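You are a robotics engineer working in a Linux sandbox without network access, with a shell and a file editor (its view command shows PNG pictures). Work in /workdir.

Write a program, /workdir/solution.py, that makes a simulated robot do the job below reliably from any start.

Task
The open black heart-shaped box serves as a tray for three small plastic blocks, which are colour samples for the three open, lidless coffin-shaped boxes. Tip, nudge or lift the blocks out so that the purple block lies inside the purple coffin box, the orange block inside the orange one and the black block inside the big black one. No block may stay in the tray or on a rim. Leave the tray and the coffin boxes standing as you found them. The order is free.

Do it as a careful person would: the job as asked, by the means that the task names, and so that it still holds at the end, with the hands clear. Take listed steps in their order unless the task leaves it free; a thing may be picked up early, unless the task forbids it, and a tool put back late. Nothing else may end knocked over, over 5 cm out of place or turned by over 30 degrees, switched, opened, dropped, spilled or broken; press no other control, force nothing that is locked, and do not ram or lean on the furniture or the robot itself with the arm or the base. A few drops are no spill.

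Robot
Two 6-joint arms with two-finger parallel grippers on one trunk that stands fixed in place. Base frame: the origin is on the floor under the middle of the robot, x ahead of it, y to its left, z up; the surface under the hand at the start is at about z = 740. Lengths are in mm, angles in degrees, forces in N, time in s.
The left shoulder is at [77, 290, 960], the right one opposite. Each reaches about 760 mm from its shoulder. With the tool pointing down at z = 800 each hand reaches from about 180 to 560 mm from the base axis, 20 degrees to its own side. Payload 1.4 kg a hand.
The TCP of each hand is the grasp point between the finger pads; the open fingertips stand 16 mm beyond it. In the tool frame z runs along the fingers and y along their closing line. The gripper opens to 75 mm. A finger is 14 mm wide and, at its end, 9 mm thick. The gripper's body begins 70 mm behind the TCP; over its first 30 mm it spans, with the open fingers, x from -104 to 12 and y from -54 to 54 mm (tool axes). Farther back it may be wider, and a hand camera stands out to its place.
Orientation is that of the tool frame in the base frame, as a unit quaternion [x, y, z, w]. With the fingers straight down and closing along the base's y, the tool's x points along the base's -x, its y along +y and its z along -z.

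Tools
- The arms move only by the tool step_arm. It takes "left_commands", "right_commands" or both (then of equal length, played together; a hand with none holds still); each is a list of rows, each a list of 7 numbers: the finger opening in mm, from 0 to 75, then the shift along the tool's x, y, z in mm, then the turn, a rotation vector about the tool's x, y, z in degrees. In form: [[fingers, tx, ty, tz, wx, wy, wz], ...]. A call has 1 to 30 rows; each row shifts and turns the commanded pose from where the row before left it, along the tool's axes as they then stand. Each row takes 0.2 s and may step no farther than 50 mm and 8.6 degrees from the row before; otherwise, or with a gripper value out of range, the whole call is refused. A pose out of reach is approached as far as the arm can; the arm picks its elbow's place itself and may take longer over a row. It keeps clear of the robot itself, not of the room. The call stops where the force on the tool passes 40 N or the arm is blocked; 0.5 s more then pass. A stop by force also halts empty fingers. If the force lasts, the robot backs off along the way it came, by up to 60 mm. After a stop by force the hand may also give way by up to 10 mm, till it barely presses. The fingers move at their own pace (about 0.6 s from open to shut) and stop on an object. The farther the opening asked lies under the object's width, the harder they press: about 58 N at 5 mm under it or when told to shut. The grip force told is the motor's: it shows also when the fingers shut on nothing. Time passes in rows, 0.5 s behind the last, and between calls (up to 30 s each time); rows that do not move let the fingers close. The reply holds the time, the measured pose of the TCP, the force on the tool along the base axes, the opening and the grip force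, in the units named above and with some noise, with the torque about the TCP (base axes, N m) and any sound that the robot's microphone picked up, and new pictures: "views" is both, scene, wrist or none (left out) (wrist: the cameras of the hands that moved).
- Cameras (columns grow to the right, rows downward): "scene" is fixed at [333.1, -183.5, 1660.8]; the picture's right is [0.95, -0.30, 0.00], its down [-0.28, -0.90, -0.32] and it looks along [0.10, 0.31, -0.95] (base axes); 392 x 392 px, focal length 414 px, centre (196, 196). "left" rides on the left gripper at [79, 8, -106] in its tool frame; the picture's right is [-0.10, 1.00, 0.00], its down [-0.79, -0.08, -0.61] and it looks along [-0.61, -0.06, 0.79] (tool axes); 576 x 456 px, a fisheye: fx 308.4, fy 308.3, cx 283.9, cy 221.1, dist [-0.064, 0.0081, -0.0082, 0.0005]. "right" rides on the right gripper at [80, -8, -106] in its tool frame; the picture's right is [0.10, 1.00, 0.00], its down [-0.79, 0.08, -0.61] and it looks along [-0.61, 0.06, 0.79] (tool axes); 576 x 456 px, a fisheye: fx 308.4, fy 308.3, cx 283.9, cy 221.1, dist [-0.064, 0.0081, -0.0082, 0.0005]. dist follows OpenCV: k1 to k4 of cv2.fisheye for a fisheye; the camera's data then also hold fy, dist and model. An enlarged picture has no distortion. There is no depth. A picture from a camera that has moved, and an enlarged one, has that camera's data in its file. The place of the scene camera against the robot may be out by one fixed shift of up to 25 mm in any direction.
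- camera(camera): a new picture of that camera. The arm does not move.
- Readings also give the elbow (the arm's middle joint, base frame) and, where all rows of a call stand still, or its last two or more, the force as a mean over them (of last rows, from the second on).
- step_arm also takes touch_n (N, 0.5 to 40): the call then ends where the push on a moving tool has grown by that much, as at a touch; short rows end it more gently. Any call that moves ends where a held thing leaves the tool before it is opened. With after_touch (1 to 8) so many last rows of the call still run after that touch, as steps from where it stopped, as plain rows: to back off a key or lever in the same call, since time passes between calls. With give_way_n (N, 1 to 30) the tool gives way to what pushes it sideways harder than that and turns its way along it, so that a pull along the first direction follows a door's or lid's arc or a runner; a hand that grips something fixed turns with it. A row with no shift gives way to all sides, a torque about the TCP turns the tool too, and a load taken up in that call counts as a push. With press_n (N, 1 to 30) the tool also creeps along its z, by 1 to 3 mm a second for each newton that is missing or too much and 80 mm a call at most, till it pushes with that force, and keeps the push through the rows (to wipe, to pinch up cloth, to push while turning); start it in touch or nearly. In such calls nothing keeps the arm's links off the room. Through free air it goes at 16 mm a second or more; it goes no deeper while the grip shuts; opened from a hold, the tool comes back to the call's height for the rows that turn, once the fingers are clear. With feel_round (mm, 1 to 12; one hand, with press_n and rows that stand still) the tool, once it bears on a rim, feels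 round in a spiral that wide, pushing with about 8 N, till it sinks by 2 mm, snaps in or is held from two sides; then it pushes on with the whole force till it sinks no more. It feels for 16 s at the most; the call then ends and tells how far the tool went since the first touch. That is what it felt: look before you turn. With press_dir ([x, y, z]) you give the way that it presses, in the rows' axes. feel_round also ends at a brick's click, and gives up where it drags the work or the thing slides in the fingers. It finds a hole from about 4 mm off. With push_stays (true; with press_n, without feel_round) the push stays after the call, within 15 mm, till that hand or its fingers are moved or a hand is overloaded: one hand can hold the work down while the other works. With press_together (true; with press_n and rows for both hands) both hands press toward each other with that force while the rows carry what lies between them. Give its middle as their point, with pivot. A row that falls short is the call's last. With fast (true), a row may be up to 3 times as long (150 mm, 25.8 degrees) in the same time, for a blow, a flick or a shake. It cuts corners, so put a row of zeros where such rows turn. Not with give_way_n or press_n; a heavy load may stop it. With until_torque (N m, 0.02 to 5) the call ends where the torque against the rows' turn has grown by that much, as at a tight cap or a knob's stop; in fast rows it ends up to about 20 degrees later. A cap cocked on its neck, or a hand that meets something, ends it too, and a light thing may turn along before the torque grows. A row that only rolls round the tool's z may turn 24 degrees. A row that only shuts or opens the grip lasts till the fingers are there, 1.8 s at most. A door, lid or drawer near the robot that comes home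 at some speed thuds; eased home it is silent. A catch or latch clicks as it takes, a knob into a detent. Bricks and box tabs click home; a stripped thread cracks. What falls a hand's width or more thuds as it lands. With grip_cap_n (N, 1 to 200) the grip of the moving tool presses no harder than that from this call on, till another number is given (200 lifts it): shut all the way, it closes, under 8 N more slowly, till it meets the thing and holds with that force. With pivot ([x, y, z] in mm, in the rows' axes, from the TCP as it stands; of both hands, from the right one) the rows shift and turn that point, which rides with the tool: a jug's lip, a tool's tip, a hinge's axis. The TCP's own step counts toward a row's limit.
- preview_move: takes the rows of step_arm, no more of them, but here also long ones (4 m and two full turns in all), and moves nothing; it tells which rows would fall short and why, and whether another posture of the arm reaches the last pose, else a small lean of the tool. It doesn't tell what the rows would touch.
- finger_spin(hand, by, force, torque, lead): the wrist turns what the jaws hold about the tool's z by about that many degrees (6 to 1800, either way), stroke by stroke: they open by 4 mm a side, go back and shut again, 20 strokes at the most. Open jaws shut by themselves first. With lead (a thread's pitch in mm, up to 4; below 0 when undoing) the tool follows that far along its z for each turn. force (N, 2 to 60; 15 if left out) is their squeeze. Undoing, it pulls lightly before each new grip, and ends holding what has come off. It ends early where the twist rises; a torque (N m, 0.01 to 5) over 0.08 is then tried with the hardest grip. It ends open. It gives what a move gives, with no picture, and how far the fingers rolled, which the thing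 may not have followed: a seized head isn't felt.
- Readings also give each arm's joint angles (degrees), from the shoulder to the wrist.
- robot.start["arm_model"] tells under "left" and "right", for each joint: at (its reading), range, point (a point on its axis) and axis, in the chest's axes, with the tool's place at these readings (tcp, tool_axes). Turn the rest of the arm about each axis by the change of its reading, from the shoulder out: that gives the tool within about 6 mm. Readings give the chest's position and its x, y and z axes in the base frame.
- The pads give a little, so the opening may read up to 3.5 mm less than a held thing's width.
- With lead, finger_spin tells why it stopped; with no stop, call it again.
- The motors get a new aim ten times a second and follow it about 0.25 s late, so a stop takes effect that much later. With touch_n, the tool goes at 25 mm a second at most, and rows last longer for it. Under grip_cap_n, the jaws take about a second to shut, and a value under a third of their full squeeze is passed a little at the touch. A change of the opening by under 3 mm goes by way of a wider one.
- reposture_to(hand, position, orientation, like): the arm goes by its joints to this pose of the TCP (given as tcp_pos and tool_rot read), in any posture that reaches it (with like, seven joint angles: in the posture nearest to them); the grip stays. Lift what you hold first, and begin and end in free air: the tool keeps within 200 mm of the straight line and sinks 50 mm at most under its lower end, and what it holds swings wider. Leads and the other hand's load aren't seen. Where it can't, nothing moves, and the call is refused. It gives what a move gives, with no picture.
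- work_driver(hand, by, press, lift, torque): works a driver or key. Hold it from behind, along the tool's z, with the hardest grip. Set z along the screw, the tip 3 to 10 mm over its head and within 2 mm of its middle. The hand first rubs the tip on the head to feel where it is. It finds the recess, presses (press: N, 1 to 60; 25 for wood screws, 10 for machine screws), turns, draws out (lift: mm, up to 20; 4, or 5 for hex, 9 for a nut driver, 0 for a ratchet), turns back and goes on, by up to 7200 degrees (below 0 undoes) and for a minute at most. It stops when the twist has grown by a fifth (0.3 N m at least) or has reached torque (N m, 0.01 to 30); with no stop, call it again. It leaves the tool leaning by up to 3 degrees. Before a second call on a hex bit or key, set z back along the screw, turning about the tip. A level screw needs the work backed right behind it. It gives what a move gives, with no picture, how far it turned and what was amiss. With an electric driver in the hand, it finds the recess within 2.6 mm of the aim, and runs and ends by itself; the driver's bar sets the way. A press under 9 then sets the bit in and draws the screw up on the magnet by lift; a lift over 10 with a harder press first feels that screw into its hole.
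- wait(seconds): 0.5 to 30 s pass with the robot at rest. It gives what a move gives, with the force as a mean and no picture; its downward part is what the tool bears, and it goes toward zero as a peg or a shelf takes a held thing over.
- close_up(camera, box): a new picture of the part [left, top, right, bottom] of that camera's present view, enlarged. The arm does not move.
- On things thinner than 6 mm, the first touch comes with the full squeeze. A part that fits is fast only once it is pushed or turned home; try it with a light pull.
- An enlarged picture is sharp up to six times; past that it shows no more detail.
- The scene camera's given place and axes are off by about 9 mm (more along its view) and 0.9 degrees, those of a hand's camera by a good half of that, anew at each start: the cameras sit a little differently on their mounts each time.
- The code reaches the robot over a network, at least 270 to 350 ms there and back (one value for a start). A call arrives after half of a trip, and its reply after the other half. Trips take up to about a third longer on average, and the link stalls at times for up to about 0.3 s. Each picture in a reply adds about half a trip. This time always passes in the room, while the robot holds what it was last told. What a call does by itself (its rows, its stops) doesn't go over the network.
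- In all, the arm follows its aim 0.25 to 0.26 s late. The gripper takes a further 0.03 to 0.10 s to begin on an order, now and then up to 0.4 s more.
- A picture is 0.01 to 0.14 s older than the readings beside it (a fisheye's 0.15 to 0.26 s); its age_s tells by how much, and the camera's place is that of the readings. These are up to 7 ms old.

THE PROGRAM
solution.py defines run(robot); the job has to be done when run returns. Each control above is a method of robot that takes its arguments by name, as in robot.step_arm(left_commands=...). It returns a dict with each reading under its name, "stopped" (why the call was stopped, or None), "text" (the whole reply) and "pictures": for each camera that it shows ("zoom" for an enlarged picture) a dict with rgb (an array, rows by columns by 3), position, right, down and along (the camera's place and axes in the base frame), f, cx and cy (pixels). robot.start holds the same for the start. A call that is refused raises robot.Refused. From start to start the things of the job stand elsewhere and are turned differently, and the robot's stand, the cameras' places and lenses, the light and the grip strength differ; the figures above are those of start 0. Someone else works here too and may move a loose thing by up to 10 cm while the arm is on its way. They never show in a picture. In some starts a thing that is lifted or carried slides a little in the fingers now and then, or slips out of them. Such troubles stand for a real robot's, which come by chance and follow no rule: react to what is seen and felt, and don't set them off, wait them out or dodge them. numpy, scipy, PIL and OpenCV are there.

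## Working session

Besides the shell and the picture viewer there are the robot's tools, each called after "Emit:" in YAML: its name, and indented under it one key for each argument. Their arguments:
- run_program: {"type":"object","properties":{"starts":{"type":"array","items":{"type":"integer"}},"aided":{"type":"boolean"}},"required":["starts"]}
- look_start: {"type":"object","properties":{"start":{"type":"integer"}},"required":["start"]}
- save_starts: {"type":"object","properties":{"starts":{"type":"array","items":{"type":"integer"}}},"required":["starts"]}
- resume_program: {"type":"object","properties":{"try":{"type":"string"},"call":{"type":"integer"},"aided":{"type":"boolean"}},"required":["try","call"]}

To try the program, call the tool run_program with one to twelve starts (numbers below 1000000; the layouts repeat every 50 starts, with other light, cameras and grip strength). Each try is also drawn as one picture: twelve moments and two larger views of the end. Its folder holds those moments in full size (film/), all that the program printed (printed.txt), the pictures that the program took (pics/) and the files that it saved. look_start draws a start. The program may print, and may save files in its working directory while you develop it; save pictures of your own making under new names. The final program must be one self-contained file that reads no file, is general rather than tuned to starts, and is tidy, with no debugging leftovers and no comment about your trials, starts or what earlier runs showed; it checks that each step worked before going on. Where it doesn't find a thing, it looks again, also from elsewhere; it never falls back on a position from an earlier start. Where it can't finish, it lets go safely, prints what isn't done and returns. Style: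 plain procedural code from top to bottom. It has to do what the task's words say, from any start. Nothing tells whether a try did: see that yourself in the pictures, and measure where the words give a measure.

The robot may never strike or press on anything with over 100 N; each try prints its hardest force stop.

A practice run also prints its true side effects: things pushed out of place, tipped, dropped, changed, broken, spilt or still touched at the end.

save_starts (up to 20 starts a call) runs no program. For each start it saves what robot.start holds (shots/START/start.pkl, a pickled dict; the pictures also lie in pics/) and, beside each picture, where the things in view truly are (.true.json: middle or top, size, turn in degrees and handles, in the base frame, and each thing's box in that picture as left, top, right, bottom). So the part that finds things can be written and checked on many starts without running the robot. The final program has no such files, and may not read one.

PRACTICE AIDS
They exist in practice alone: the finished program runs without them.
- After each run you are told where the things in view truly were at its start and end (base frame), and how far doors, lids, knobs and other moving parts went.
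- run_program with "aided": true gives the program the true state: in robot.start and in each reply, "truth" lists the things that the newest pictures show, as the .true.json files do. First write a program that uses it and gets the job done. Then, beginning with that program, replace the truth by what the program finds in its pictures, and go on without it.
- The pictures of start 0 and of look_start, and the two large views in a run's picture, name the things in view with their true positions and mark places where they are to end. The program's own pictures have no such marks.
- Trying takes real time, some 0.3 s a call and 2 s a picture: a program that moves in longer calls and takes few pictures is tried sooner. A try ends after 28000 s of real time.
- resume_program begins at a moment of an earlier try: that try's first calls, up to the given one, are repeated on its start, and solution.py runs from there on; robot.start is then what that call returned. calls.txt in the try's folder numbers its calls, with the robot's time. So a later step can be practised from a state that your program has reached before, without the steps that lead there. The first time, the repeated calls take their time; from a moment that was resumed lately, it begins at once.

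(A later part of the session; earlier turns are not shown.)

View /workdir/m.png

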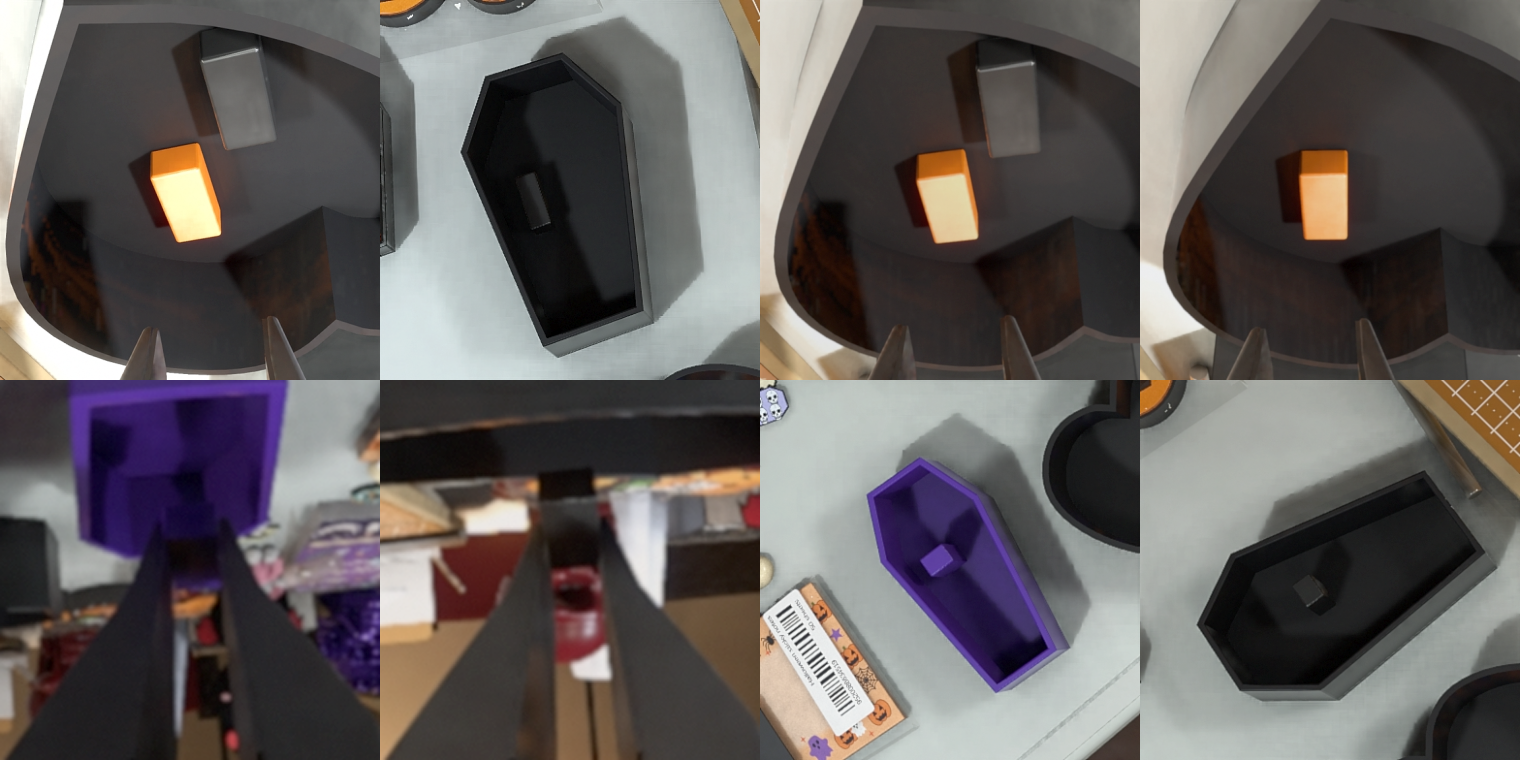

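```bash
cd /workdir/dev; wc -l src/*; cat src/a_head.py src/b_view.py
```

```text
  142 src/a_head.py
  361 src/b_view.py
  195 src/c_plan.py
  122 src/d_move.py
  382 src/e_job.py
   70 src/z_dbg.py
 1272 total
"""Lifts the three blocks out of the heart-shaped tray, each into the coffin box of its colour.

The scene camera maps the boxes and blocks. Before each grasp and each release the hand's
camera is fitted to the edges of the mapped boxes, which tells where the fingers truly are.
Lengths are in mm; angles are in radians unless a name or a note says degrees.
"""
from functools import partial
from itertools import product

import cv2
import numpy as np
from scipy import ndimage
from scipy.spatial.transform import Rotation

TABLE = 740.0
FLOOR = TABLE + 3.0                     # inside a box
WALL = 2.9
CARRY = TABLE + 62.0                    # the hand's lowest point while it travels
CLUTTER = TABLE + 47.0                  # wrist and camera stay above this
WORKPLACE = np.array([500.0, 0.0])
COLOURS = ("purple", "orange", "black")
SIDES = {"left": 1, "right": -1}

# Each box: its colour, height and outer outline (anticlockwise).
BOXES = {
    "tray": ("black", 42.0, np.array([
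        (20.9, -59.2), (28.6, -49.2), (36.2, -39.4), (43.5, -29.5), (50.3, -19.3), (56.3, -8.9),
        (60.8, 1.9), (62.8, 13.1), (61.7, 24.4), (57.3, 35.3), (49.7, 44.8), (39.6, 51.9),
        (28.1, 56.5), (16.0, 58.1), (4.2, 56.2), (-6.1, 50.6), (-13.0, 41.5), (-22.5, 49.0),
        (-34.4, 51.0), (-46.0, 48.0), (-55.4, 40.5), (-61.1, 30.2), (-62.4, 18.4), (-60.0, 6.5),
        (-55.1, -4.8), (-48.5, -15.4), (-40.6, -25.0), (-31.9, -33.6), (-22.5, -41.4),
        (-12.5, -47.9), (-1.8, -53.0), (9.4, -56.6)])),
    "purple": ("purple", 30.7, np.array([
        (-7.1, -56.7), (26.5, -52.7), (26.3, 28.1), (10.5, 56.2), (-18.9, 52.8), (-27.2, 21.1)])),
    "orange": ("orange", 30.4, np.array([
        (-19.3, -53.6), (14.3, -54.8), (26.9, 23.5), (16.2, 53.8), (-13.3, 54.9), (-26.4, 25.7)])),
    "black": ("black", 38.0, np.array([
        (-35.9, -61.1), (10.2, -63.8), (37.9, 28.3), (23.0, 59.8), (-13.5, 63.7), (-36.3, 36.0)])),
}
# Length, width and height of a block lying flat, on its side and on its end.
BLOCK_SIZES = ((25.6, 12.7, 10.0), (25.6, 9.7, 13.0), (12.7, 9.7, 26.0))
# Sections of a finger in the tool frame: z, x of its back edge, thickness there and in front.
FINGER = np.array([(16, -7, 6, 6), (11, -11, 8, 8), (5.5, -21, 11, 9), (0, -31, 16.5, 10.5),
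                   (-6, -38, 18, 12.5), (-20, -56, 23, 19), (-55, -100, 38, 38), (-70, -104, 40, 40)])
FINGER_FRONT = 8.5
JOINTS = [0, 1, 3, 4, 5, 6]
# Degrees kept from the joints' limits. The elbow stays well bent: an arm that is nearly
# straight sags and swings.
PLAN_MARGINS = np.array([6, 6, 34, 6, 6, 6])
MOVE_MARGINS = np.array([2.5, 2.5, 26, 2.5, 2.5, 2.5])
# About how far friction keeps each moving joint behind its aim.
JOINT_LAG = np.radians([0.15, 0.8, 0.5, 0.35, 0.25, 0.3])
GRIP_FORCE = 25
BOX_SEEN = 0.6                          # share of a box's edges that a picture has to confirm
BLOCK_SEEN = 0.6
BLOCK_SURE = 0.8


# ---------------------------------------------------------------- geometry

def rot(vector):
    return Rotation.from_rotvec(vector).as_matrix()


def rotvec(matrix):
    return Rotation.from_matrix(matrix).as_rotvec()


def rot2(angle):
    return np.array([[np.cos(angle), -np.sin(angle)], [np.sin(angle), np.cos(angle)]])


def norm(v):
    return np.linalg.norm(v, axis=-1)


def unit(v):
    return v / np.maximum(norm(v), 1e-9)[..., None]


def ramp(x, zero, one):
    return np.clip((x - zero) / (one - zero), 0, 1)


def tool_axes(angles):
    """Tool frames for (heading, lean of the tips that way, sideways lean), in degrees."""
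    leaning = Rotation.from_euler("ZYX", np.multiply(angles, [1, -1, 1]), degrees=True)
    return leaning.as_matrix() @ np.diag([-1.0, 1.0, -1.0])


def sample(image, uv, border=0):
    """The image's values at the pixels uv, of any shape."""
    flat = np.asarray(uv, np.float32).reshape(-1, 2)
    grid = np.pad(flat, ((0, 2048 - len(flat) % 2048), (0, 0))).reshape(-1, 2048, 2)
    values = cv2.remap(image, grid, None, cv2.INTER_LINEAR, borderValue=border)
    return values.reshape(-1, *image.shape[2:])[:len(flat)].reshape(uv.shape[:-1] + image.shape[2:])


def make_box(name, pose):
    colour, height, outline = BOXES[name]
    return dict(name=name, colour=colour, outline=outline, base=TABLE, height=height,
                pose=np.array(pose, float), hollow=True)


def make_block(colour, size, base, pose, holder):
    outline = np.array([(-1, -1), (1, -1), (1, 1), (-1, 1)]) * size[:2] / 2
    return dict(colour=colour, size=size, outline=outline, base=base, height=size[2],
                pose=np.array(pose, float), hollow=False, holder=holder)


def to_local(thing, points):
    return (points[..., :2] - thing["pose"][:2]) @ rot2(thing["pose"][2])


def to_world(thing, points):
    xy = points[..., :2] @ rot2(thing["pose"][2]).T + thing["pose"][:2]
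    return np.concatenate([xy, points[..., 2:] + thing["base"]], -1)


def carried_along(old, new, point):
    """Where a point of a box lies, seen from above, once the box has gone from old to new."""
    return rot2(new["pose"][2]) @ to_local(old, point) + new["pose"][:2]


def corners(thing, height):
    return to_world(thing, np.insert(thing["outline"], 2, height, axis=1))


DISTANCE_MAPS = {}


def outside(thing, points):
    """How far the points lie outside the thing's outline, seen from above; negative inside."""
    key = thing["outline"].tobytes()
    if key not in DISTANCE_MAPS:
        mask = np.zeros((1281, 1281), np.uint8)
        cv2.fillPoly(mask, [np.int32((thing["outline"] * 4 + 640) * 16)], 1, shift=4)
        DISTANCE_MAPS[key] = (cv2.distanceTransform(1 - mask, cv2.DIST_L2, 0)
                              - cv2.distanceTransform(mask, cv2.DIST_L2, 0)) / 4
    return sample(DISTANCE_MAPS[key], to_local(thing, points) * 4 + 640, 100)


# ---------------------------------------------------------------- pictures

def make_view(picture):
    """A picture with its camera; "free" marks the pixels that show the room."""
    rgb = picture["rgb"].astype(np.float32)
    view = dict(rgb=rgb, eye=np.array(picture["position"], float),
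                axes=np.array([picture["right"], picture["down"], picture["along"]], float),
                focal=np.array([picture["f"], picture.get("fy", picture["f"])]),
                centre=np.array([picture["cx"], picture["cy"]]) - 0.5, dist=picture.get("dist"),
                free=np.ones(rgb.shape[:2], np.float32), maps={})
    if view["dist"] is not None:
        pixels = np.dstack(np.indices(rgb.shape[:2])[::-1])
        view["free"] *= norm(pixels - view["centre"]) < 0.99 * view["focal"][0]
    return view


def moved_view(view, turn, shift):
    """The same picture with its camera turned about the origin and then shifted."""
    return dict(view, eye=turn @ view["eye"] + shift, axes=view["axes"] @ turn.T)


def project(view, points):
    ray = (points - view["eye"]) @ view["axes"].T
    if view["dist"] is None:
        return ray[..., :2] / np.maximum(ray[..., 2:], 1e-3) * view["focal"] + view["centre"]
    angle = np.minimum(np.arctan2(norm(ray[..., :2]), ray[..., 2]), 1.3)
    bent = angle * np.polyval([*view["dist"][::-1], 1], angle ** 2)
    return unit(ray[..., :2]) * bent[..., None] * view["focal"] + view["centre"]


def level_grid(centre, offsets, z):
    """A square of points at height z; columns run along x and rows along y."""
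    x, y = np.meshgrid(centre[0] + offsets, centre[1] + offsets)
    return np.dstack([x, y, np.full(x.shape, z)])


def mask_hand(view, position, axes, width):
    """Takes the gripper's body and fingers out of the view's free pixels."""
    parts = [list(product((-104, 14), np.linspace(-70, 70, 7), (-66, -104)))]
    for sign, k in product((-1, 1), range(len(FINGER) - 1)):
        parts.append([(x, sign * (width / 2 + y), z) for z, back, _, thick in FINGER[k:k + 2]
                      for x in (back, FINGER_FRONT) for y in (0, thick)])
    mask = np.zeros(view["free"].shape, np.uint8)
    for part in parts:
        uv = project(view, np.array(part, float) @ axes.T + position)
        cv2.fillConvexPoly(mask, cv2.convexHull(np.int32(np.clip(uv, -5000, 5000))), 1)
    size = 2 * int(view["focal"][0] * 0.012) + 1
    mask = cv2.dilate(mask, cv2.getStructuringElement(cv2.MORPH_ELLIPSE, (size, size)))
    view["free"] = view["free"] * (1 - mask)


def likeness(view, colour):
    """How much each pixel looks like that colour, from 0 to 1."""
    if not view["maps"]:
        rgb = cv2.GaussianBlur(view["rgb"], (0, 0), 0.7)
        grey = rgb.min(2)
        white = rgb[grey >= np.percentile(grey, 92)].mean(0) + 1
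        r, g, b = np.moveaxis(rgb * (white.mean() / white) + 4, 2, 0)
        view["maps"].update(
            orange=(ramp((r - b) / r, 0.3, 0.55) * ramp(g / r, 0.85, 0.7)
                    * ramp((g - b) / r, -0.02, 0.1) * ramp(r, 25, 50)),
            purple=(ramp((b - g) / b, 0.15, 0.35) * ramp(r / b, 1.1, 0.9)
                    * ramp((r - g) / b, -0.1, 0.03) * ramp(b, 12, 25)),
            black=ramp(np.max([r, g, b], 0) / max(white.mean(), 120), 0.7, 0.15))
    return view["maps"][colour].astype(np.float32)


# ---------------------------------------------------------------- finding boxes

def silhouettes(view, name, centre, radius, yaws):
    """Rough poses at which the box would match a patch of its colour, best first."""
    colour, height, _ = BOXES[name]
    eye, mid, step = view["eye"], TABLE + height / 2, 2.5
    like = likeness(view, colour) * view["free"]
    tiles = int(np.ceil(radius / (0.14 * norm(eye - [*centre, mid]))))
    half = radius / tiles
    found = []
    for offset in product((2 * np.arange(tiles) - tiles + 1) * half, repeat=2):
        spot = centre + offset
        slant = norm(spot - eye[:2]) / max(eye[2] - mid, 1)
        if slant > 4 or eye[2] - mid < height or norm(offset) > radius + half:
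            continue
        k, m = int((85 + 30 * slant) / step), int(half / step) + 1
        uv = project(view, level_grid(spot, np.arange(-k - m, k + m + 1) * step, mid))
        plan, seen = sample(like, uv), sample(view["free"], uv)
        if plan[k - 10:10 - k, k - 10:10 - k].max() < 0.5:
            continue
        for yaw in yaws:
            mask = np.zeros((2 * k + 1, 2 * k + 1), np.uint8)
            for level in np.linspace(0, height, 5):
                ring = corners(make_box(name, [*spot, yaw]), level) - eye
                xy = eye[:2] + ring[:, :2] * (mid - eye[2]) / ring[:, 2:]
                cv2.fillPoly(mask, [np.int32(((xy - spot) / step + k) * 16)], 1, shift=4)
            depth, gap = (cv2.distanceTransform(a, cv2.DIST_L2, 3) * step for a in (mask, 1 - mask))
            means, covers = [], []
            for weights in (mask * np.where(depth < 9, 1, 0.3), (gap > step) & (gap < 9 + step)):
                weights = np.float32(weights / weights.sum())
                covers.append(cv2.matchTemplate(seen, weights, cv2.TM_CCORR))
                means.append(cv2.matchTemplate(plan, weights, cv2.TM_CCORR)
                             / np.maximum(covers[-1], 0.05))
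            score = (means[0] - means[1]) * ramp(np.minimum(*covers), 0.2, 0.55)
            i, j = np.unravel_index(score.argmax(), score.shape)
            found.append((score[i, j], np.array([*(spot + np.array([j - m, i - m]) * step), yaw])))
    poses = []
    for score, pose in sorted(found, key=lambda item: -item[0]):
        if score > 0.2 and all(norm(pose[:2] - other[:2]) > 25 or np.cos(pose[2] - other[2]) < 0.8
                               for other in poses):
            poses.append(pose)
    return poses


def hidden(points, eye, boxes):
    """Whether a wall of one of the boxes stands between each point and the eye."""
    rays = points[:, None] + unit(eye - points)[:, None] * np.arange(4, 140, 1.6)[:, None]
    blocked = np.zeros(len(points), bool)
    for box in boxes:
        gap = outside(box, rays)
        below_rim = rays[..., 2] < TABLE + box["height"] - 0.7
        blocked |= (below_rim & (gap < -0.5) & (gap > 0.4 - WALL)).any(1)
    return blocked


def box_edges(box, eye):
    """Points on the edges that face the eye.

    Rows hold the point, the edge's direction, the way into the material, and the kind of edge:
    1 against the background, 0 a crease, -1 the inner rim.
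    """
    outline, height = box["outline"], box["height"]
    sides = np.roll(outline, -1, 0) - outline
    along = unit(sides)
    out = along[:, ::-1] * [1, -1]
    facing = ((to_local(box, eye) - outline) * out).sum(1) > 0
    rows = []
    for i, length in enumerate(norm(sides)):
        count = max(1, round(length / 5))
        for share in (np.arange(count) + 0.5) / count:
            p = outline[i] + along[i] * (1.5 + share * (length - 3))
            rows.append([*p, height, *along[i], 0, *-out[i], 0, not facing[i]])
            rows.append([*(p - out[i] * WALL), height, *along[i], 0, *out[i], 0, -1])
            if facing[i]:
                rows.append([*p, 0, *along[i], 0, *-out[i], 0, 1])
        bend, flank = -along[i] @ out[i - 1], facing[i] != facing[i - 1]
        if bend > 0 and (flank or (facing[i] and bend > 0.35)):
            rows += [[*outline[i], z, 0, 0, 1, *-unit(out[i] + out[i - 1]), 0, flank]
                     for z in np.arange(2.5, height - 2, 5)]
    return np.array(rows, float)


def fingertips(width):
    """The fingertips in the tool frame, as a thing whose edges can be fitted."""
    rows = []
    for sign in (-1, 1):
        a, b, c, d, e = (np.array([x, sign * (width / 2 + y), z]) for x, y, z in (
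            (6, 0, 16), (6, 2.7, 16), (6, 8.4, -14), (-6.7, 0, 16), (-31.2, 0.6, -14)))
        for start, end, count, inward in ((a, b, 4, (0, 0, -1)), (b, c, 16, (0, -sign, 0)),
                                          (a, d, 6, (0, sign, 0)), (d, e, 12, (0, sign, 0))):
            rows += [[*point, *unit(end - start), *inward, 1]
                     for point in np.linspace(start, end, count + 2)[1:-1]]
    return dict(edges=np.array(rows), pose=np.zeros(3), base=0, colour="black")


def find_edges(view, thing, boxes, reach):
    """For each visible edge point of the thing, the picture's strongest edges within reach."""
    rows = thing["edges"] if "edges" in thing else box_edges(thing, view["eye"])
    points = to_world(thing, rows[:, :3])
    uv = project(view, points)
    along, inward = (project(view, to_world(thing, rows[:, :3] + rows[:, k:k + 3])) - uv
                     for k in (3, 6))
    scale = max(float(np.median(norm(along))), 0.05)
    along = unit(along)
    across = along[:, ::-1] * [1, -1]
    depth = (across * inward).sum(1)
    across *= -np.sign(depth)[:, None]
    distinct = (rows[:, 9] >= 0) | (np.abs(depth) * WALL > 3)
    shown = (sample(view["free"], uv) > 0.9) & ~hidden(points, view["eye"], boxes)
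    use = distinct & shown
    kind, points, uv, along, across = (a[use] for a in (rows[:, 9], points, uv, along, across))

    span = int(min(reach * scale, 60)) + 6
    steps = np.arange(-span, span + 1.0)
    strip = np.linspace(-1, 1, 5) * max(1.5, scale * (1 if "edges" in thing else 2))
    pixels = (uv[:, None, None] + across[:, None, None] * steps[:, None, None]
              + along[:, None, None] * strip[:, None])
    profile = ndimage.gaussian_filter1d(sample(view["rgb"], pixels).mean(2), 0.8, axis=1)
    like = sample(likeness(view, thing["colour"]), pixels).mean(2)
    jump = norm(profile[:, 2:] - profile[:, :-2])
    before, here, after = jump[:, 1:-3], jump[:, 2:-2], jump[:, 3:-1]
    contrast = (here / (profile[:, 3:-3].mean(2) + 25)) ** 2
    fades = ramp(like[:, 1:-5] - like[:, 5:-1], 0, 0.4) * (kind == 1)[:, None]
    merit = contrast / (contrast + 0.01) * (here >= before) * (here > after) * (0.6 + 0.4 * fades)
    curve = np.minimum(before - 2 * here + after, -1e-6)
    offset = steps[3:-3] + np.clip(0.5 * (before - after) / curve, -1, 1)
    best = np.argsort(-merit, axis=1)[:, :6]
    slope = [((project(view, points + 0.1 * e) - uv) * across).sum(1) / 0.1 for e in np.eye(3)]
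    return dict(points=points, kind=kind, slope=np.stack(slope, 1), seen=shown[distinct].mean(),
                offset=np.take_along_axis(offset, best, 1), merit=np.take_along_axis(merit, best, 1),
                scale=np.full(len(uv), scale), noise=np.full(len(uv), max(0.8, 0.45 * scale)))


def support(view, thing, boxes):
    """The share of the thing's edges that the picture confirms; less if few are in view."""
    marks = find_edges(view, thing, boxes, 1.5)
    if len(marks["points"]) < 12:
        return 0.0
    hits = marks["merit"] * np.exp(-0.5 * (marks["offset"] / (1.3 * marks["noise"][:, None])) ** 2)
    share = hits.max(1).sum() / np.where(marks["kind"] == 1, 1, 0.45).sum()
    return float(share * ramp(marks["seen"], 0.1, 0.4))


def fit(view, things, boxes, pivot, sway, plays, reach, tries):
    """Brings the things' edges onto the picture's by moving both them and the camera.

    sway is the camera's likely error (degrees about pivot, mm sideways, mm up) and plays hold
    each thing's (mm, degrees). The things' poses are changed in place. Returns the camera's
    correction as the turn and shift of moved_view.
    """
    size = 6 + 3 * len(things)
    spread = np.r_[[np.radians(sway[0])] * 3, sway[1], sway[1], sway[2],
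                   np.ravel([(mm, mm, np.radians(degrees)) for mm, degrees in plays])]
    state, turn, shift = np.zeros(size), np.eye(3), np.zeros(3)
    poses = [thing["pose"] for thing in things]
    rng = np.random.default_rng(0)
    for span, count in ((reach, tries), (reach / 2.5, tries // 3), (1.5, 1)):
        marks = [find_edges(moved_view(view, turn, shift), thing, boxes, span) for thing in things]
        parts = []
        for k, (thing, mark) in enumerate(zip(things, marks)):
            points, slope = mark["points"], mark["slope"]
            part = np.zeros((len(points), size))
            part[:, :3] = -np.cross(points - pivot - state[3:6], slope)
            part[:, 3:6] = -slope
            part[:, 6 + 3 * k:8 + 3 * k] = slope[:, :2]
            part[:, 8 + 3 * k] = np.cross(points - [*thing["pose"][:2], 0], slope)[:, 2]
            parts.append(part * spread)
        jac = np.vstack(parts)
        if len(jac) < 10:
            break
        offset, merit, scale, noise = (np.concatenate([mark[key] for mark in marks])
                                       for key in ("offset", "merit", "scale", "noise"))
        squares = (jac[:, :, None] * jac[:, None, :]).reshape(len(jac), -1)
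        in_mm = jac / scale[:, None]
        scatter = np.linalg.inv(np.eye(size) + in_mm.T @ in_mm / len(jac) / (span / 4) ** 2)
        guesses = rng.multivariate_normal(np.zeros(size), scatter, count)
        guesses[0] = 0
        for blur in np.geomspace(max(span / 3.5, 0.5), 0.4, 7):
            width = np.maximum(blur * scale, noise)
            misses = (offset - (guesses @ jac.T)[..., None]) / width[:, None]
            pull = merit * np.exp(-0.5 * misses ** 2)
            weight = pull.max(2) / width ** 2
            wanted = (weight * offset[np.arange(len(jac)), pull.argmax(2)]) @ jac - state / spread
            normal = (weight @ squares).reshape(-1, size, size) + np.eye(size)
            guesses = np.linalg.solve(normal, wanted[..., None])[..., 0]
        misses = (offset - (guesses @ jac.T)[..., None]) / (1.3 * noise[:, None])
        worth = (merit * np.exp(-0.5 * misses ** 2)).max(2).sum(1)
        state += spread * guesses[np.argmax(worth - 0.5 * norm(guesses + state / spread) ** 2)]
        turn = rot(state[:3])
        shift = pivot - turn @ pivot + state[3:6]
        for k, thing in enumerate(things):
            thing["pose"] = poses[k] + state[6 + 3 * k:9 + 3 * k]
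    return turn, shift


def match_box(view, name, spot, others, sway):
    """The best fit of the box near that spot: its support, the box and the camera's correction."""
    best = (0.0, None, None)
    for pose in silhouettes(view, name, spot, 20, np.radians(np.arange(0, 360, 10)))[:6]:
        box = make_box(name, pose)
        pivot = np.array([*pose[:2], TABLE])
        correction = fit(view, [box], [box, *others], pivot, sway, [(8, 8)], 14, 60)
        score = support(moved_view(view, *correction), box, [box, *others])
        if score > best[0]:
            best = (score, box, correction)
    return best


# ---------------------------------------------------------------- finding blocks

def in_sight(view, points, boxes):
    """1 where the camera sees the level grid of points past the boxes' walls and the hand."""
    eye, z = view["eye"], points[0, 0, 2]
    seen = sample(view["free"], project(view, points)) > 0.9
    for box in boxes:
        rim = TABLE + box["height"]
        if z < rim and norm(box["pose"][:2] - points.mean((0, 1))[:2]) < 170:
            low = outside(box, points)
            high = outside(box, points + (eye - points) * (rim - z) / (eye[2] - z))
            seen &= (np.minimum(low, high) > 1) | (np.maximum(low, high) < -WALL - 1)
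    return np.float32(seen)


def face_score(plan, seen, cells, on_dark):
    """How well an even, coloured rectangle with four sharp sides fits at each cell of a plan view.

    plan holds log red, green and blue and the colour's likeness. On dark ground the rectangle
    has to be the lighter.
    """
    shade, score = plan[..., :3], 1
    for axis in (0, 1):
        window = (int(cells[0] - 5) | 1, 1) if axis == 0 else (1, int(cells[1] - 5) | 1)
        both = np.roll(seen, 1, axis) * np.roll(seen, -1, axis)
        share = cv2.blur(both, window)
        rise = (np.roll(shade, -1, axis) - np.roll(shade, 1, axis)) * both[..., None]
        rise = cv2.blur(rise, window) / (share[..., None] + 0.05)
        level = rise.mean(2) if on_dark else (rise ** 2).mean(2)
        for sign in (1, -1):
            jump = np.maximum(sign * level, 0) ** 2 if on_dark else level
            side = share * jump / (jump + 0.09 ** 2) + (1 - share) * 0.25
            score = score * np.roll(np.maximum(side, 0), sign * round(cells[1 - axis] / 2), axis)
    face, grey = (int(cells[0] - 7) | 1, int(cells[1] - 7) | 1), shade.mean(2)
    share = cv2.blur(seen, face)
    mean, square, like = (cv2.blur(a * seen, face) / np.maximum(share, 1e-3)
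                          for a in (grey, grey ** 2, plan[..., 3]))
    return (score ** 0.25 * ramp(share, 0.2, 0.7) * ramp(like, 0.2, 0.6)
            * ramp(square - mean ** 2, 0.2 ** 2, 0.05 ** 2))


def match_block(view, colour, boxes, centre, radius, base, holder=None):
    """The likeliest block that stands at height base near centre, with its "score"."""
    like = likeness(view, colour)
    if colour == "black":
        like = ramp(like, 0, 0.25) * (1 - likeness(view, "orange")) * (1 - likeness(view, "purple"))
    layers = np.dstack([np.log(cv2.GaussianBlur(view["rgb"], (0, 0), 0.6) + 14), like])
    on_dark = holder is not None and holder["colour"] == "black"
    step = 0.6
    n = int((radius + 16) / step)
    best = dict(score=0.0)
    for size in BLOCK_SIZES:
        top = level_grid(centre, np.arange(-n, n + 1) * step, base + size[2])
        foot = top - [0, 0, size[2] - 2]
        plan, seen = sample(layers, project(view, top)), in_sight(view, top, boxes)
        bare = in_sight(view, foot, boxes) * ramp(sample(like, project(view, foot)), 0.4, 0.1)
        room = (1 - 0.6 * bare) * (norm(top[..., :2] - centre) < radius)
        if holder is not None:
            room *= outside(holder, top) < 1.5 - WALL - size[1] / 2
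        if (plan[..., 3] * seen * room).sum() * step ** 2 < 20:
            continue
        for yaw in np.arange(0.0, 180, 6):
            turned = cv2.getRotationMatrix2D((n, n), yaw, 1)
            maps = [cv2.warpAffine(a, turned, seen.shape) for a in (plan, seen, room)]
            score = face_score(*maps[:2], np.divide(size, step), on_dark) * maps[2]
            score *= 1 if size[2] < size[0] else 0.75
            i, j = np.unravel_index(score.argmax(), score.shape)
            if score[i, j] > best["score"]:
                xy = centre + rot2(np.radians(yaw)) @ [j - n, i - n] * step
                best = make_block(colour, size, base, [*xy, np.radians(yaw)], holder and holder["name"])
                best["score"] = float(score[i, j])
    return best


def changed_spots(view, earlier, centre, radius):
    """Places on the table where something of a block's size differs between two scene views."""
    points = level_grid(centre, np.arange(-radius, radius, 2.0), TABLE + 8)
    uv = project(view, points)
    now, then = (np.log(sample(cv2.GaussianBlur(v["rgb"], (0, 0), 1), uv) + 20) for v in (view, earlier))
    change = norm(now - then - np.median(now - then, (0, 1)))
    labels, count = ndimage.label(change > 0.35)
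    spots = [(change[labels == k].sum(), points[labels == k].mean(0)[:2]) for k in range(1, count + 1)
             if 60 < 4 * (labels == k).sum() < 1500]
    return [spot for _, spot in sorted(spots, key=lambda item: -item[0])]
```

```bash
cd /workdir/dev; cat src/c_plan.py src/d_move.py
```

```text
# ---------------------------------------------------------------- planning

def forward(model, joints):
    """Tool positions, tool axes and Jacobians for rows of joint angles."""
    turn, shift = np.tile(model["chest_axes"], (len(joints), 1, 1)), model["chest"]
    axes, points = [], []
    for k, j in enumerate(JOINTS):
        axis, point = unit(np.array(model["axis"][j])), np.array(model["point"][j])
        axes.append(turn @ axis)
        points.append(turn @ point + shift)
        turn = turn @ rot(np.outer(joints[:, k] - np.radians(model["at"][j]), axis))
        shift = points[-1] - turn @ point
    position = turn @ model["tcp"] + shift
    axes, points = np.stack(axes, 2), np.stack(points, 2)
    jac = np.concatenate([np.cross(axes, position[..., None] - points, axis=1), axes], 1)
    return position, turn @ np.transpose(model["tool_axes"]), jac


def inverse(model, positions, axes, seed, margins):
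    """Joint angles for rows of tool poses, what is left of each pose's error, and the Jacobians."""
    low, high = np.radians(np.array(model["range"])[JOINTS].T + [margins, -margins])
    joints = np.tile(seed, (len(positions), 1))
    weights = np.array([1, 1, 1, 100, 100, 100])
    for _ in range(16):
        position, frame, jac = forward(model, joints)
        miss = np.hstack([positions - position, rotvec(axes @ frame.transpose(0, 2, 1))])
        slope = (jac * weights[:, None]).transpose(0, 2, 1)
        pull = (slope @ (miss * weights)[..., None])[..., 0]
        loose = ~((joints <= low) & (pull < 0) | (joints >= high) & (pull > 0))
        slope = slope * loose[..., None]
        normal = slope @ slope.transpose(0, 2, 1) + 50 * np.eye(6)
        step = np.linalg.solve(normal, (pull * loose)[..., None])[..., 0]
        if np.abs(step).max() < 2e-4:
            break
        step /= np.maximum(np.abs(step).max(1, keepdims=True) / 0.4, 1)
        joints = np.clip(joints + step, low, high)
    return joints, miss, jac


def shortfall(hand, positions, axes):
    """By about how many mm the arm misses each pose of the map if it keeps off its limits."""
    seed = np.radians(hand["model"]["at"])[JOINTS]
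    _, miss, _ = inverse(hand["model"], positions - hand["shift"], hand["turn"].T @ axes, seed, PLAN_MARGINS)
    return np.maximum(norm(miss * [1, 1, 1, 100, 100, 100]) - 0.3, 0)


def finger_outline():
    """Points on the finger that stands on the tool's +y side, with the gripper shut."""
    points = []
    for z in (16, 11, 8, 5.5, 3, 0, -3, -6, -10, -15, -20, -27, -34, -42, -55, -70):
        back, behind, ahead = (np.interp(-z, -FINGER[:, 0], FINGER[:, k]) for k in (1, 2, 3))
        points += [*np.linspace((back, behind, z), (FINGER_FRONT, ahead, z), 3),
                   *np.linspace((back, 0, z), (FINGER_FRONT, 0, z), 4 if z > 5 else 2)]
    return np.array(points)


FINGER_POINTS = finger_outline()
PAD_POINTS = np.array([(x, 0, z) for x in range(-11, 7, 2) for z in range(15, 2, -2) if x > z - 22])
WRIST_POINTS = np.array([*product((-104, -46, 12), (-54, 0, 54), (-70, -100)),      # body
                         *product((72, 102), (-24, 24), (-98, -132))], float)       # camera


def both_fingers(points, widths):
    """Points of one finger, on both fingers at each of the openings."""
    one = points + np.multiply.outer(widths, [[0, 0.5, 0]])
    return np.concatenate([one, one * [1, -1, 1]], -2)


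def turned(points, axes):
    return points @ np.swapaxes(axes, -1, -2)


def way_up(axes):
    """The way into and out of a box, per mm of height: between upright and along the fingers."""
    return axes[..., 2] * [-0.45, -0.45, 0] + [0, 0, 1]


def raised(positions, axes):
    """The tool positions, drawn up till fingertips and camera are at the carrying height."""
    lowest = turned(np.vstack([both_fingers(FINGER_POINTS[:7], 20), WRIST_POINTS]), axes)[..., 2].min(-1)
    return positions + np.maximum(CARRY - lowest - positions[..., 2], 0)[..., None] * way_up(axes)


def side_room(thing, points, holder):
    """Sideways distance of points from a thing's walls; they are to stay within the holder."""
    gap = outside(thing, points)
    return -gap - WALL if thing.get("name", "") == holder else gap


def best_pose(hand, judge, low, high):
    """Searches the settings between low and high for the cheapest pose that the arm reaches.

    judge turns rows of settings into costs, tool positions, tool axes and openings.
    """
    rng = np.random.default_rng(0)
    settings = rng.uniform(low, high, (700, len(low)))
    for stage in range(9):
        costs, positions, axes, widths = judge(settings)
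        above = raised(positions, axes)
        short = shortfall(hand, positions, axes) + shortfall(hand, above, axes)
        order = np.argsort(costs + short + 3 * (short > 0))[:25]
        if stage == 2 and short[order].min() > 10:
            return None
        jitter = rng.normal(size=(200, len(low))) * (0.7 * settings[order].std(0) + 0.01 * (high - low))
        settings = np.vstack([settings[order], np.clip(settings[rng.choice(order, 200)] + jitter, low, high)])
    k = order[short[order] == 0][:1]
    if not len(k):
        return None
    return dict(cost=costs[k[0]], position=positions[k[0]], axes=axes[k[0]], width=float(widths[k[0]]),
                above=above[k[0]])


def judge_grasps(block, things, now, quarter, settings):
    """Rates grasps by the room round the fingers and by the pads' hold on the block.

    A row of settings holds heading, lean and sideways lean (degrees), the shifts along and across
    the block, the fingertips' height and how much wider than the block the fingers stand.
    """
    span, length = block["size"][1 - quarter % 2], block["size"][quarter % 2]
    heading = block["pose"][2] + quarter * np.pi / 2
    axes = tool_axes(settings[:, :3] + [np.degrees(heading), 0, 0])
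    widths = span + settings[:, 6]
    fingers = turned(both_fingers(FINGER_POINTS, widths), axes)
    top = block["base"] + block["height"]
    positions = np.column_stack([
        block["pose"][:2] + settings[:, 3:5] @ rot2(heading).T - (axes @ [1, 0, 11])[:, :2],
        max(block["base"], top - 13) + settings[:, 5] - fingers[..., 2].min(1)])
    points = positions[:, None] + np.concatenate([fingers, turned(WRIST_POINTS, axes)], 1)
    room = points[:, -len(WRIST_POINTS):, 2].min(1) - CLUTTER + 5
    for thing in (block, *things):
        beside = side_room(thing, points, block["holder"])
        over = points[..., 2] - thing["base"] - thing["height"]
        gap = np.where(np.minimum(beside, over) > 0, np.hypot(beside, over), np.maximum(beside, over))
        room = np.minimum(room, gap.min(1))
    pads = positions[:, None] + turned(both_fingers(PAD_POINTS, span), axes)
    along = (pads[..., :2] - block["pose"][:2]) @ rot2(heading)[:, 0]
    touching = ramp(np.abs(along), length / 2 + 1, length / 2 - 1) * ramp(pads[..., 2], top + 1, top - 1)
    area = 4 * touching.reshape(len(pads), 2, -1).sum(2).min(1)
    costs = (-np.minimum(room, 7) + 150 / (area + 5) + 30 * ramp(area, 20, 0) + 0.04 * span
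             + ((settings[:, [0, 1, 2, 3]] - [0, 15, 0, 0]) / [20, 30, 12, 12]) ** 2 @ np.ones(4)
             + 0.02 * settings[:, 6] + 0.5 * norm(rotvec(axes @ now.T)))
    return costs, positions, axes, widths


def plan_grasp(hand, block, things, now):
    """The best grasp of the block, with the block's corners in the tool frame as "held"; or None."""
    low, high = np.array([(-22, -15, -14, -14, -3.5, 1, 7), (22, 50, 14, 14, 3.5, 3.5, 20)])
    plans = [(best_pose(hand, partial(judge_grasps, block, things, now, quarter), low, high), quarter)
             for quarter in range(4)]
    plans = [(plan, quarter) for plan, quarter in plans if plan and plan["cost"] < 10]
    if not plans:
        return None
    plan, quarter = min(plans, key=lambda item: item[0]["cost"])
    middle = np.array([*block["pose"][:2], block["base"] + block["height"] / 2])
    middle = (middle - plan["position"]) @ plan["axes"] * [1, 0, 1]
    up = unit(plan["axes"][2] * [1, 0, 1])
    sides = (np.cross(up, [0, 1, 0]) * block["size"][quarter % 2],
             (0, block["size"][1 - quarter % 2], 0), up * block["height"])
    return dict(plan, held=middle + np.array(list(product((-0.5, 0.5), repeat=3))) @ sides)


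def judge_releases(held, box, things, now, heading, settings):
    """Rates releases by how far the block falls and how well it lies within the box's walls.

    A row of settings holds heading, lean and sideways lean (degrees) and the place in the box.
    """
    axes = tool_axes(settings[:, :3] + [heading, 0, 0])
    width = np.ptp(held[:, 1]) + 8
    shape = turned(np.vstack([held, both_fingers(FINGER_POINTS, width), WRIST_POINTS]), axes)
    xy = box["pose"][:2] + settings[:, 3:] @ rot2(box["pose"][2]).T - shape[:, :8, :2].mean(1)
    points = xy[:, None] + shape[..., :2]
    level = np.full(points.shape[:2], FLOOR + 5)
    level[:, -len(WRIST_POINTS):] = CLUTTER
    for thing in things:
        beside = np.maximum(side_room(thing, points, box["name"]), 0)
        over = thing["base"] + thing["height"] + np.sqrt(np.maximum(6 ** 2 - beside ** 2, 0))
        level = np.where(beside < 6, np.maximum(level, over), level)
    positions = np.column_stack([xy, (level - shape[..., 2]).max(1)])
    fall = positions[:, 2] + shape[:, :8, 2].min(1) - FLOOR
    sunk = np.maximum(TABLE + box["height"] - FLOOR - fall, 0)
    at_rim = points[:, :8] + (sunk[:, None] * way_up(axes))[:, None, :2]
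    room = side_room(box, np.hstack([points[:, :8], at_rim]), box["name"]).min(1)
    costs = (0.12 * fall - 0.5 * np.minimum(room, 14) + 4 * np.maximum(5 - room, 0)
             + ((settings[:, 1:3] - [20, 0]) / [35, 14]) ** 2 @ np.ones(2) + 1.5 * norm(rotvec(axes @ now.T)))
    return costs, positions, axes, np.full(len(costs), width)


def plan_release(hand, held, box, things, now):
    """The best pose in which to let go of the held block over or in the box, or None."""
    way = box["pose"][:2] - hand["model"]["point"][0][:2]
    judge = partial(judge_releases, held, box, things, now, np.degrees(np.arctan2(way[1], way[0])))
    plan = best_pose(hand, judge, np.array([-70, 0, -25, -25, -45]), np.array([70, 70, 25, 25, 45]))
    return plan if plan and plan["cost"] < 16 else None


# ---------------------------------------------------------------- moving

def call(world, control, **arguments):
    """Calls the robot and keeps its newest readings."""
    reply = getattr(world["robot"], control)(**arguments)
    world["readings"].update(reply)
    return reply


def read_pose(world, hand):
    readings, side = world["readings"], hand["side"]
    return (np.array(readings[side + "_tcp_pos"]),
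            Rotation.from_quat(readings[side + "_tool_rot"]).as_matrix())


def true_pose(world, hand):
    """Where the tool is in the map, by the readings and the last look."""
    position, axes = read_pose(world, hand)
    return position + hand["shift"], hand["turn"] @ axes


def opening(world, hand):
    return world["readings"][hand["side"] + "_gripper_width"]


def holds_block(world, hand):
    return hand["fingers"] == 0 and 4 < opening(world, hand) < 31


def set_fingers(world, hand, width):
    hand["fingers"] = float(width)
    rows = [[hand["fingers"], 0, 0, 0, 0, 0, 0]] * 6
    call(world, "step_arm", grip_cap_n=GRIP_FORCE, **{hand["side"] + "_commands": rows})


def steer(world, hand, position, axes, pace):
    """Moves straight toward a pose of the readings, leading each joint by its friction lag.

    Returns whether the move ran to its end.
    """
    start, frame = read_pose(world, hand)
    turn = rotvec(axes @ frame.T)
    seed = np.radians(world["readings"][hand["side"] + "_joint angles"])[JOINTS]
    swing = np.abs(inverse(hand["model"], position[None], axes[None], seed, MOVE_MARGINS)[0] - seed)
    count = int(max(norm(position - start), 6 * np.degrees(swing.max())) / pace) + 3
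    shares = (1 - np.cos(np.linspace(0, np.pi, count + 1)))[:, None] / 2
    positions, frames = start + shares * (position - start), rot(shares * turn) @ frame
    joints, miss, jac = inverse(hand["model"], positions, frames, seed, MOVE_MARGINS)
    aim, aim_axes = hand["aim"]
    lag = np.linalg.lstsq(jac[0], np.r_[aim - start, rotvec(aim_axes @ frame.T)], rcond=None)[0]
    rows = []
    for k in range(1, count + 1):
        step = joints[k] - joints[k - 1]
        lead = np.sign(step) * np.clip(np.sign(step) * lag, 0.8 * JOINT_LAG, 3 * JOINT_LAG)
        lag = np.where(np.abs(step) * count > np.radians(0.1), lead, lag)
        ahead = jac[k] @ lag - miss[k]
        shift = positions[k] + ahead[:3] - aim
        twist = rotvec(aim_axes.T @ rot(ahead[3:]) @ frames[k])
        parts = int(max(norm(shift) / 40, np.degrees(norm(twist)) / 8)) + 1
        for _ in range(parts):
            rows.append([hand["fingers"], *(shift @ aim_axes / parts).tolist(),
                         *np.degrees(twist / parts).tolist()])
            aim, aim_axes = aim + shift / parts, aim_axes @ rot(twist / parts)
    rows += [[hand["fingers"], 0, 0, 0, 0, 0, 0]] * 3
    hand["aim"], hand["parked"] = (aim, aim_axes), False
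    for first in range(0, len(rows), 30):
        reply = call(world, "step_arm", **{hand["side"] + "_commands": rows[first:first + 30]})
        if reply["stopped"]:
            hand["aim"] = read_pose(world, hand)
            return False
    return True


def move(world, hand, position, axes, within=4.0, pace=20.0):
    """Brings the tool to a pose in the map; returns whether it got there.

    It does not push on where something holds the tool up.
    """
    position, axes = position - hand["shift"], hand["turn"].T @ axes
    held_up = 0
    for _ in range(5):
        if not steer(world, hand, position, axes, pace):
            return False
        error = read_pose(world, hand)[0] - position
        held_up = held_up + 1 if error[2] > 4 and position[2] + hand["shift"][2] < CARRY else 0
        if norm(error) < within or held_up == 2:
            break
        pace = min(pace, 8)
    return norm(error) < within + 3


def rise(world, hand):
    """Lifts the hand straight up to the carrying height."""
    position, axes = true_pose(world, hand)
    above = raised(position, axes)
    return above[2] - position[2] < 8 or move(world, hand, above, axes, pace=12)


def travel(world, hand, position, axes):
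    pace = 13 if holds_block(world, hand) else 20
    return rise(world, hand) and move(world, hand, position, axes, pace=pace)


def park(world, hand):
    """Takes the hand up and aside, out of the scene camera's and the other hand's way."""
    if hand["parked"]:
        return
    sign = SIDES[hand["side"]]
    position, axes = np.array([320.0, sign * 330, 1010]), tool_axes([sign * 5, 15, 0])
    rise(world, hand)
    here, frame = read_pose(world, hand)
    if here[2] < TABLE + 180:
        steer(world, hand, np.array([*(0.7 * here[:2] + 0.3 * position[:2]), TABLE + 200]), frame, 25)
    try:
        call(world, "reposture_to", hand=hand["side"], position=position.tolist(),
             orientation=Rotation.from_matrix(axes).as_quat().tolist())
        hand["aim"] = (position, axes)
    except world["robot"].Refused:
        steer(world, hand, position, axes, 25)
    hand["parked"] = True
```

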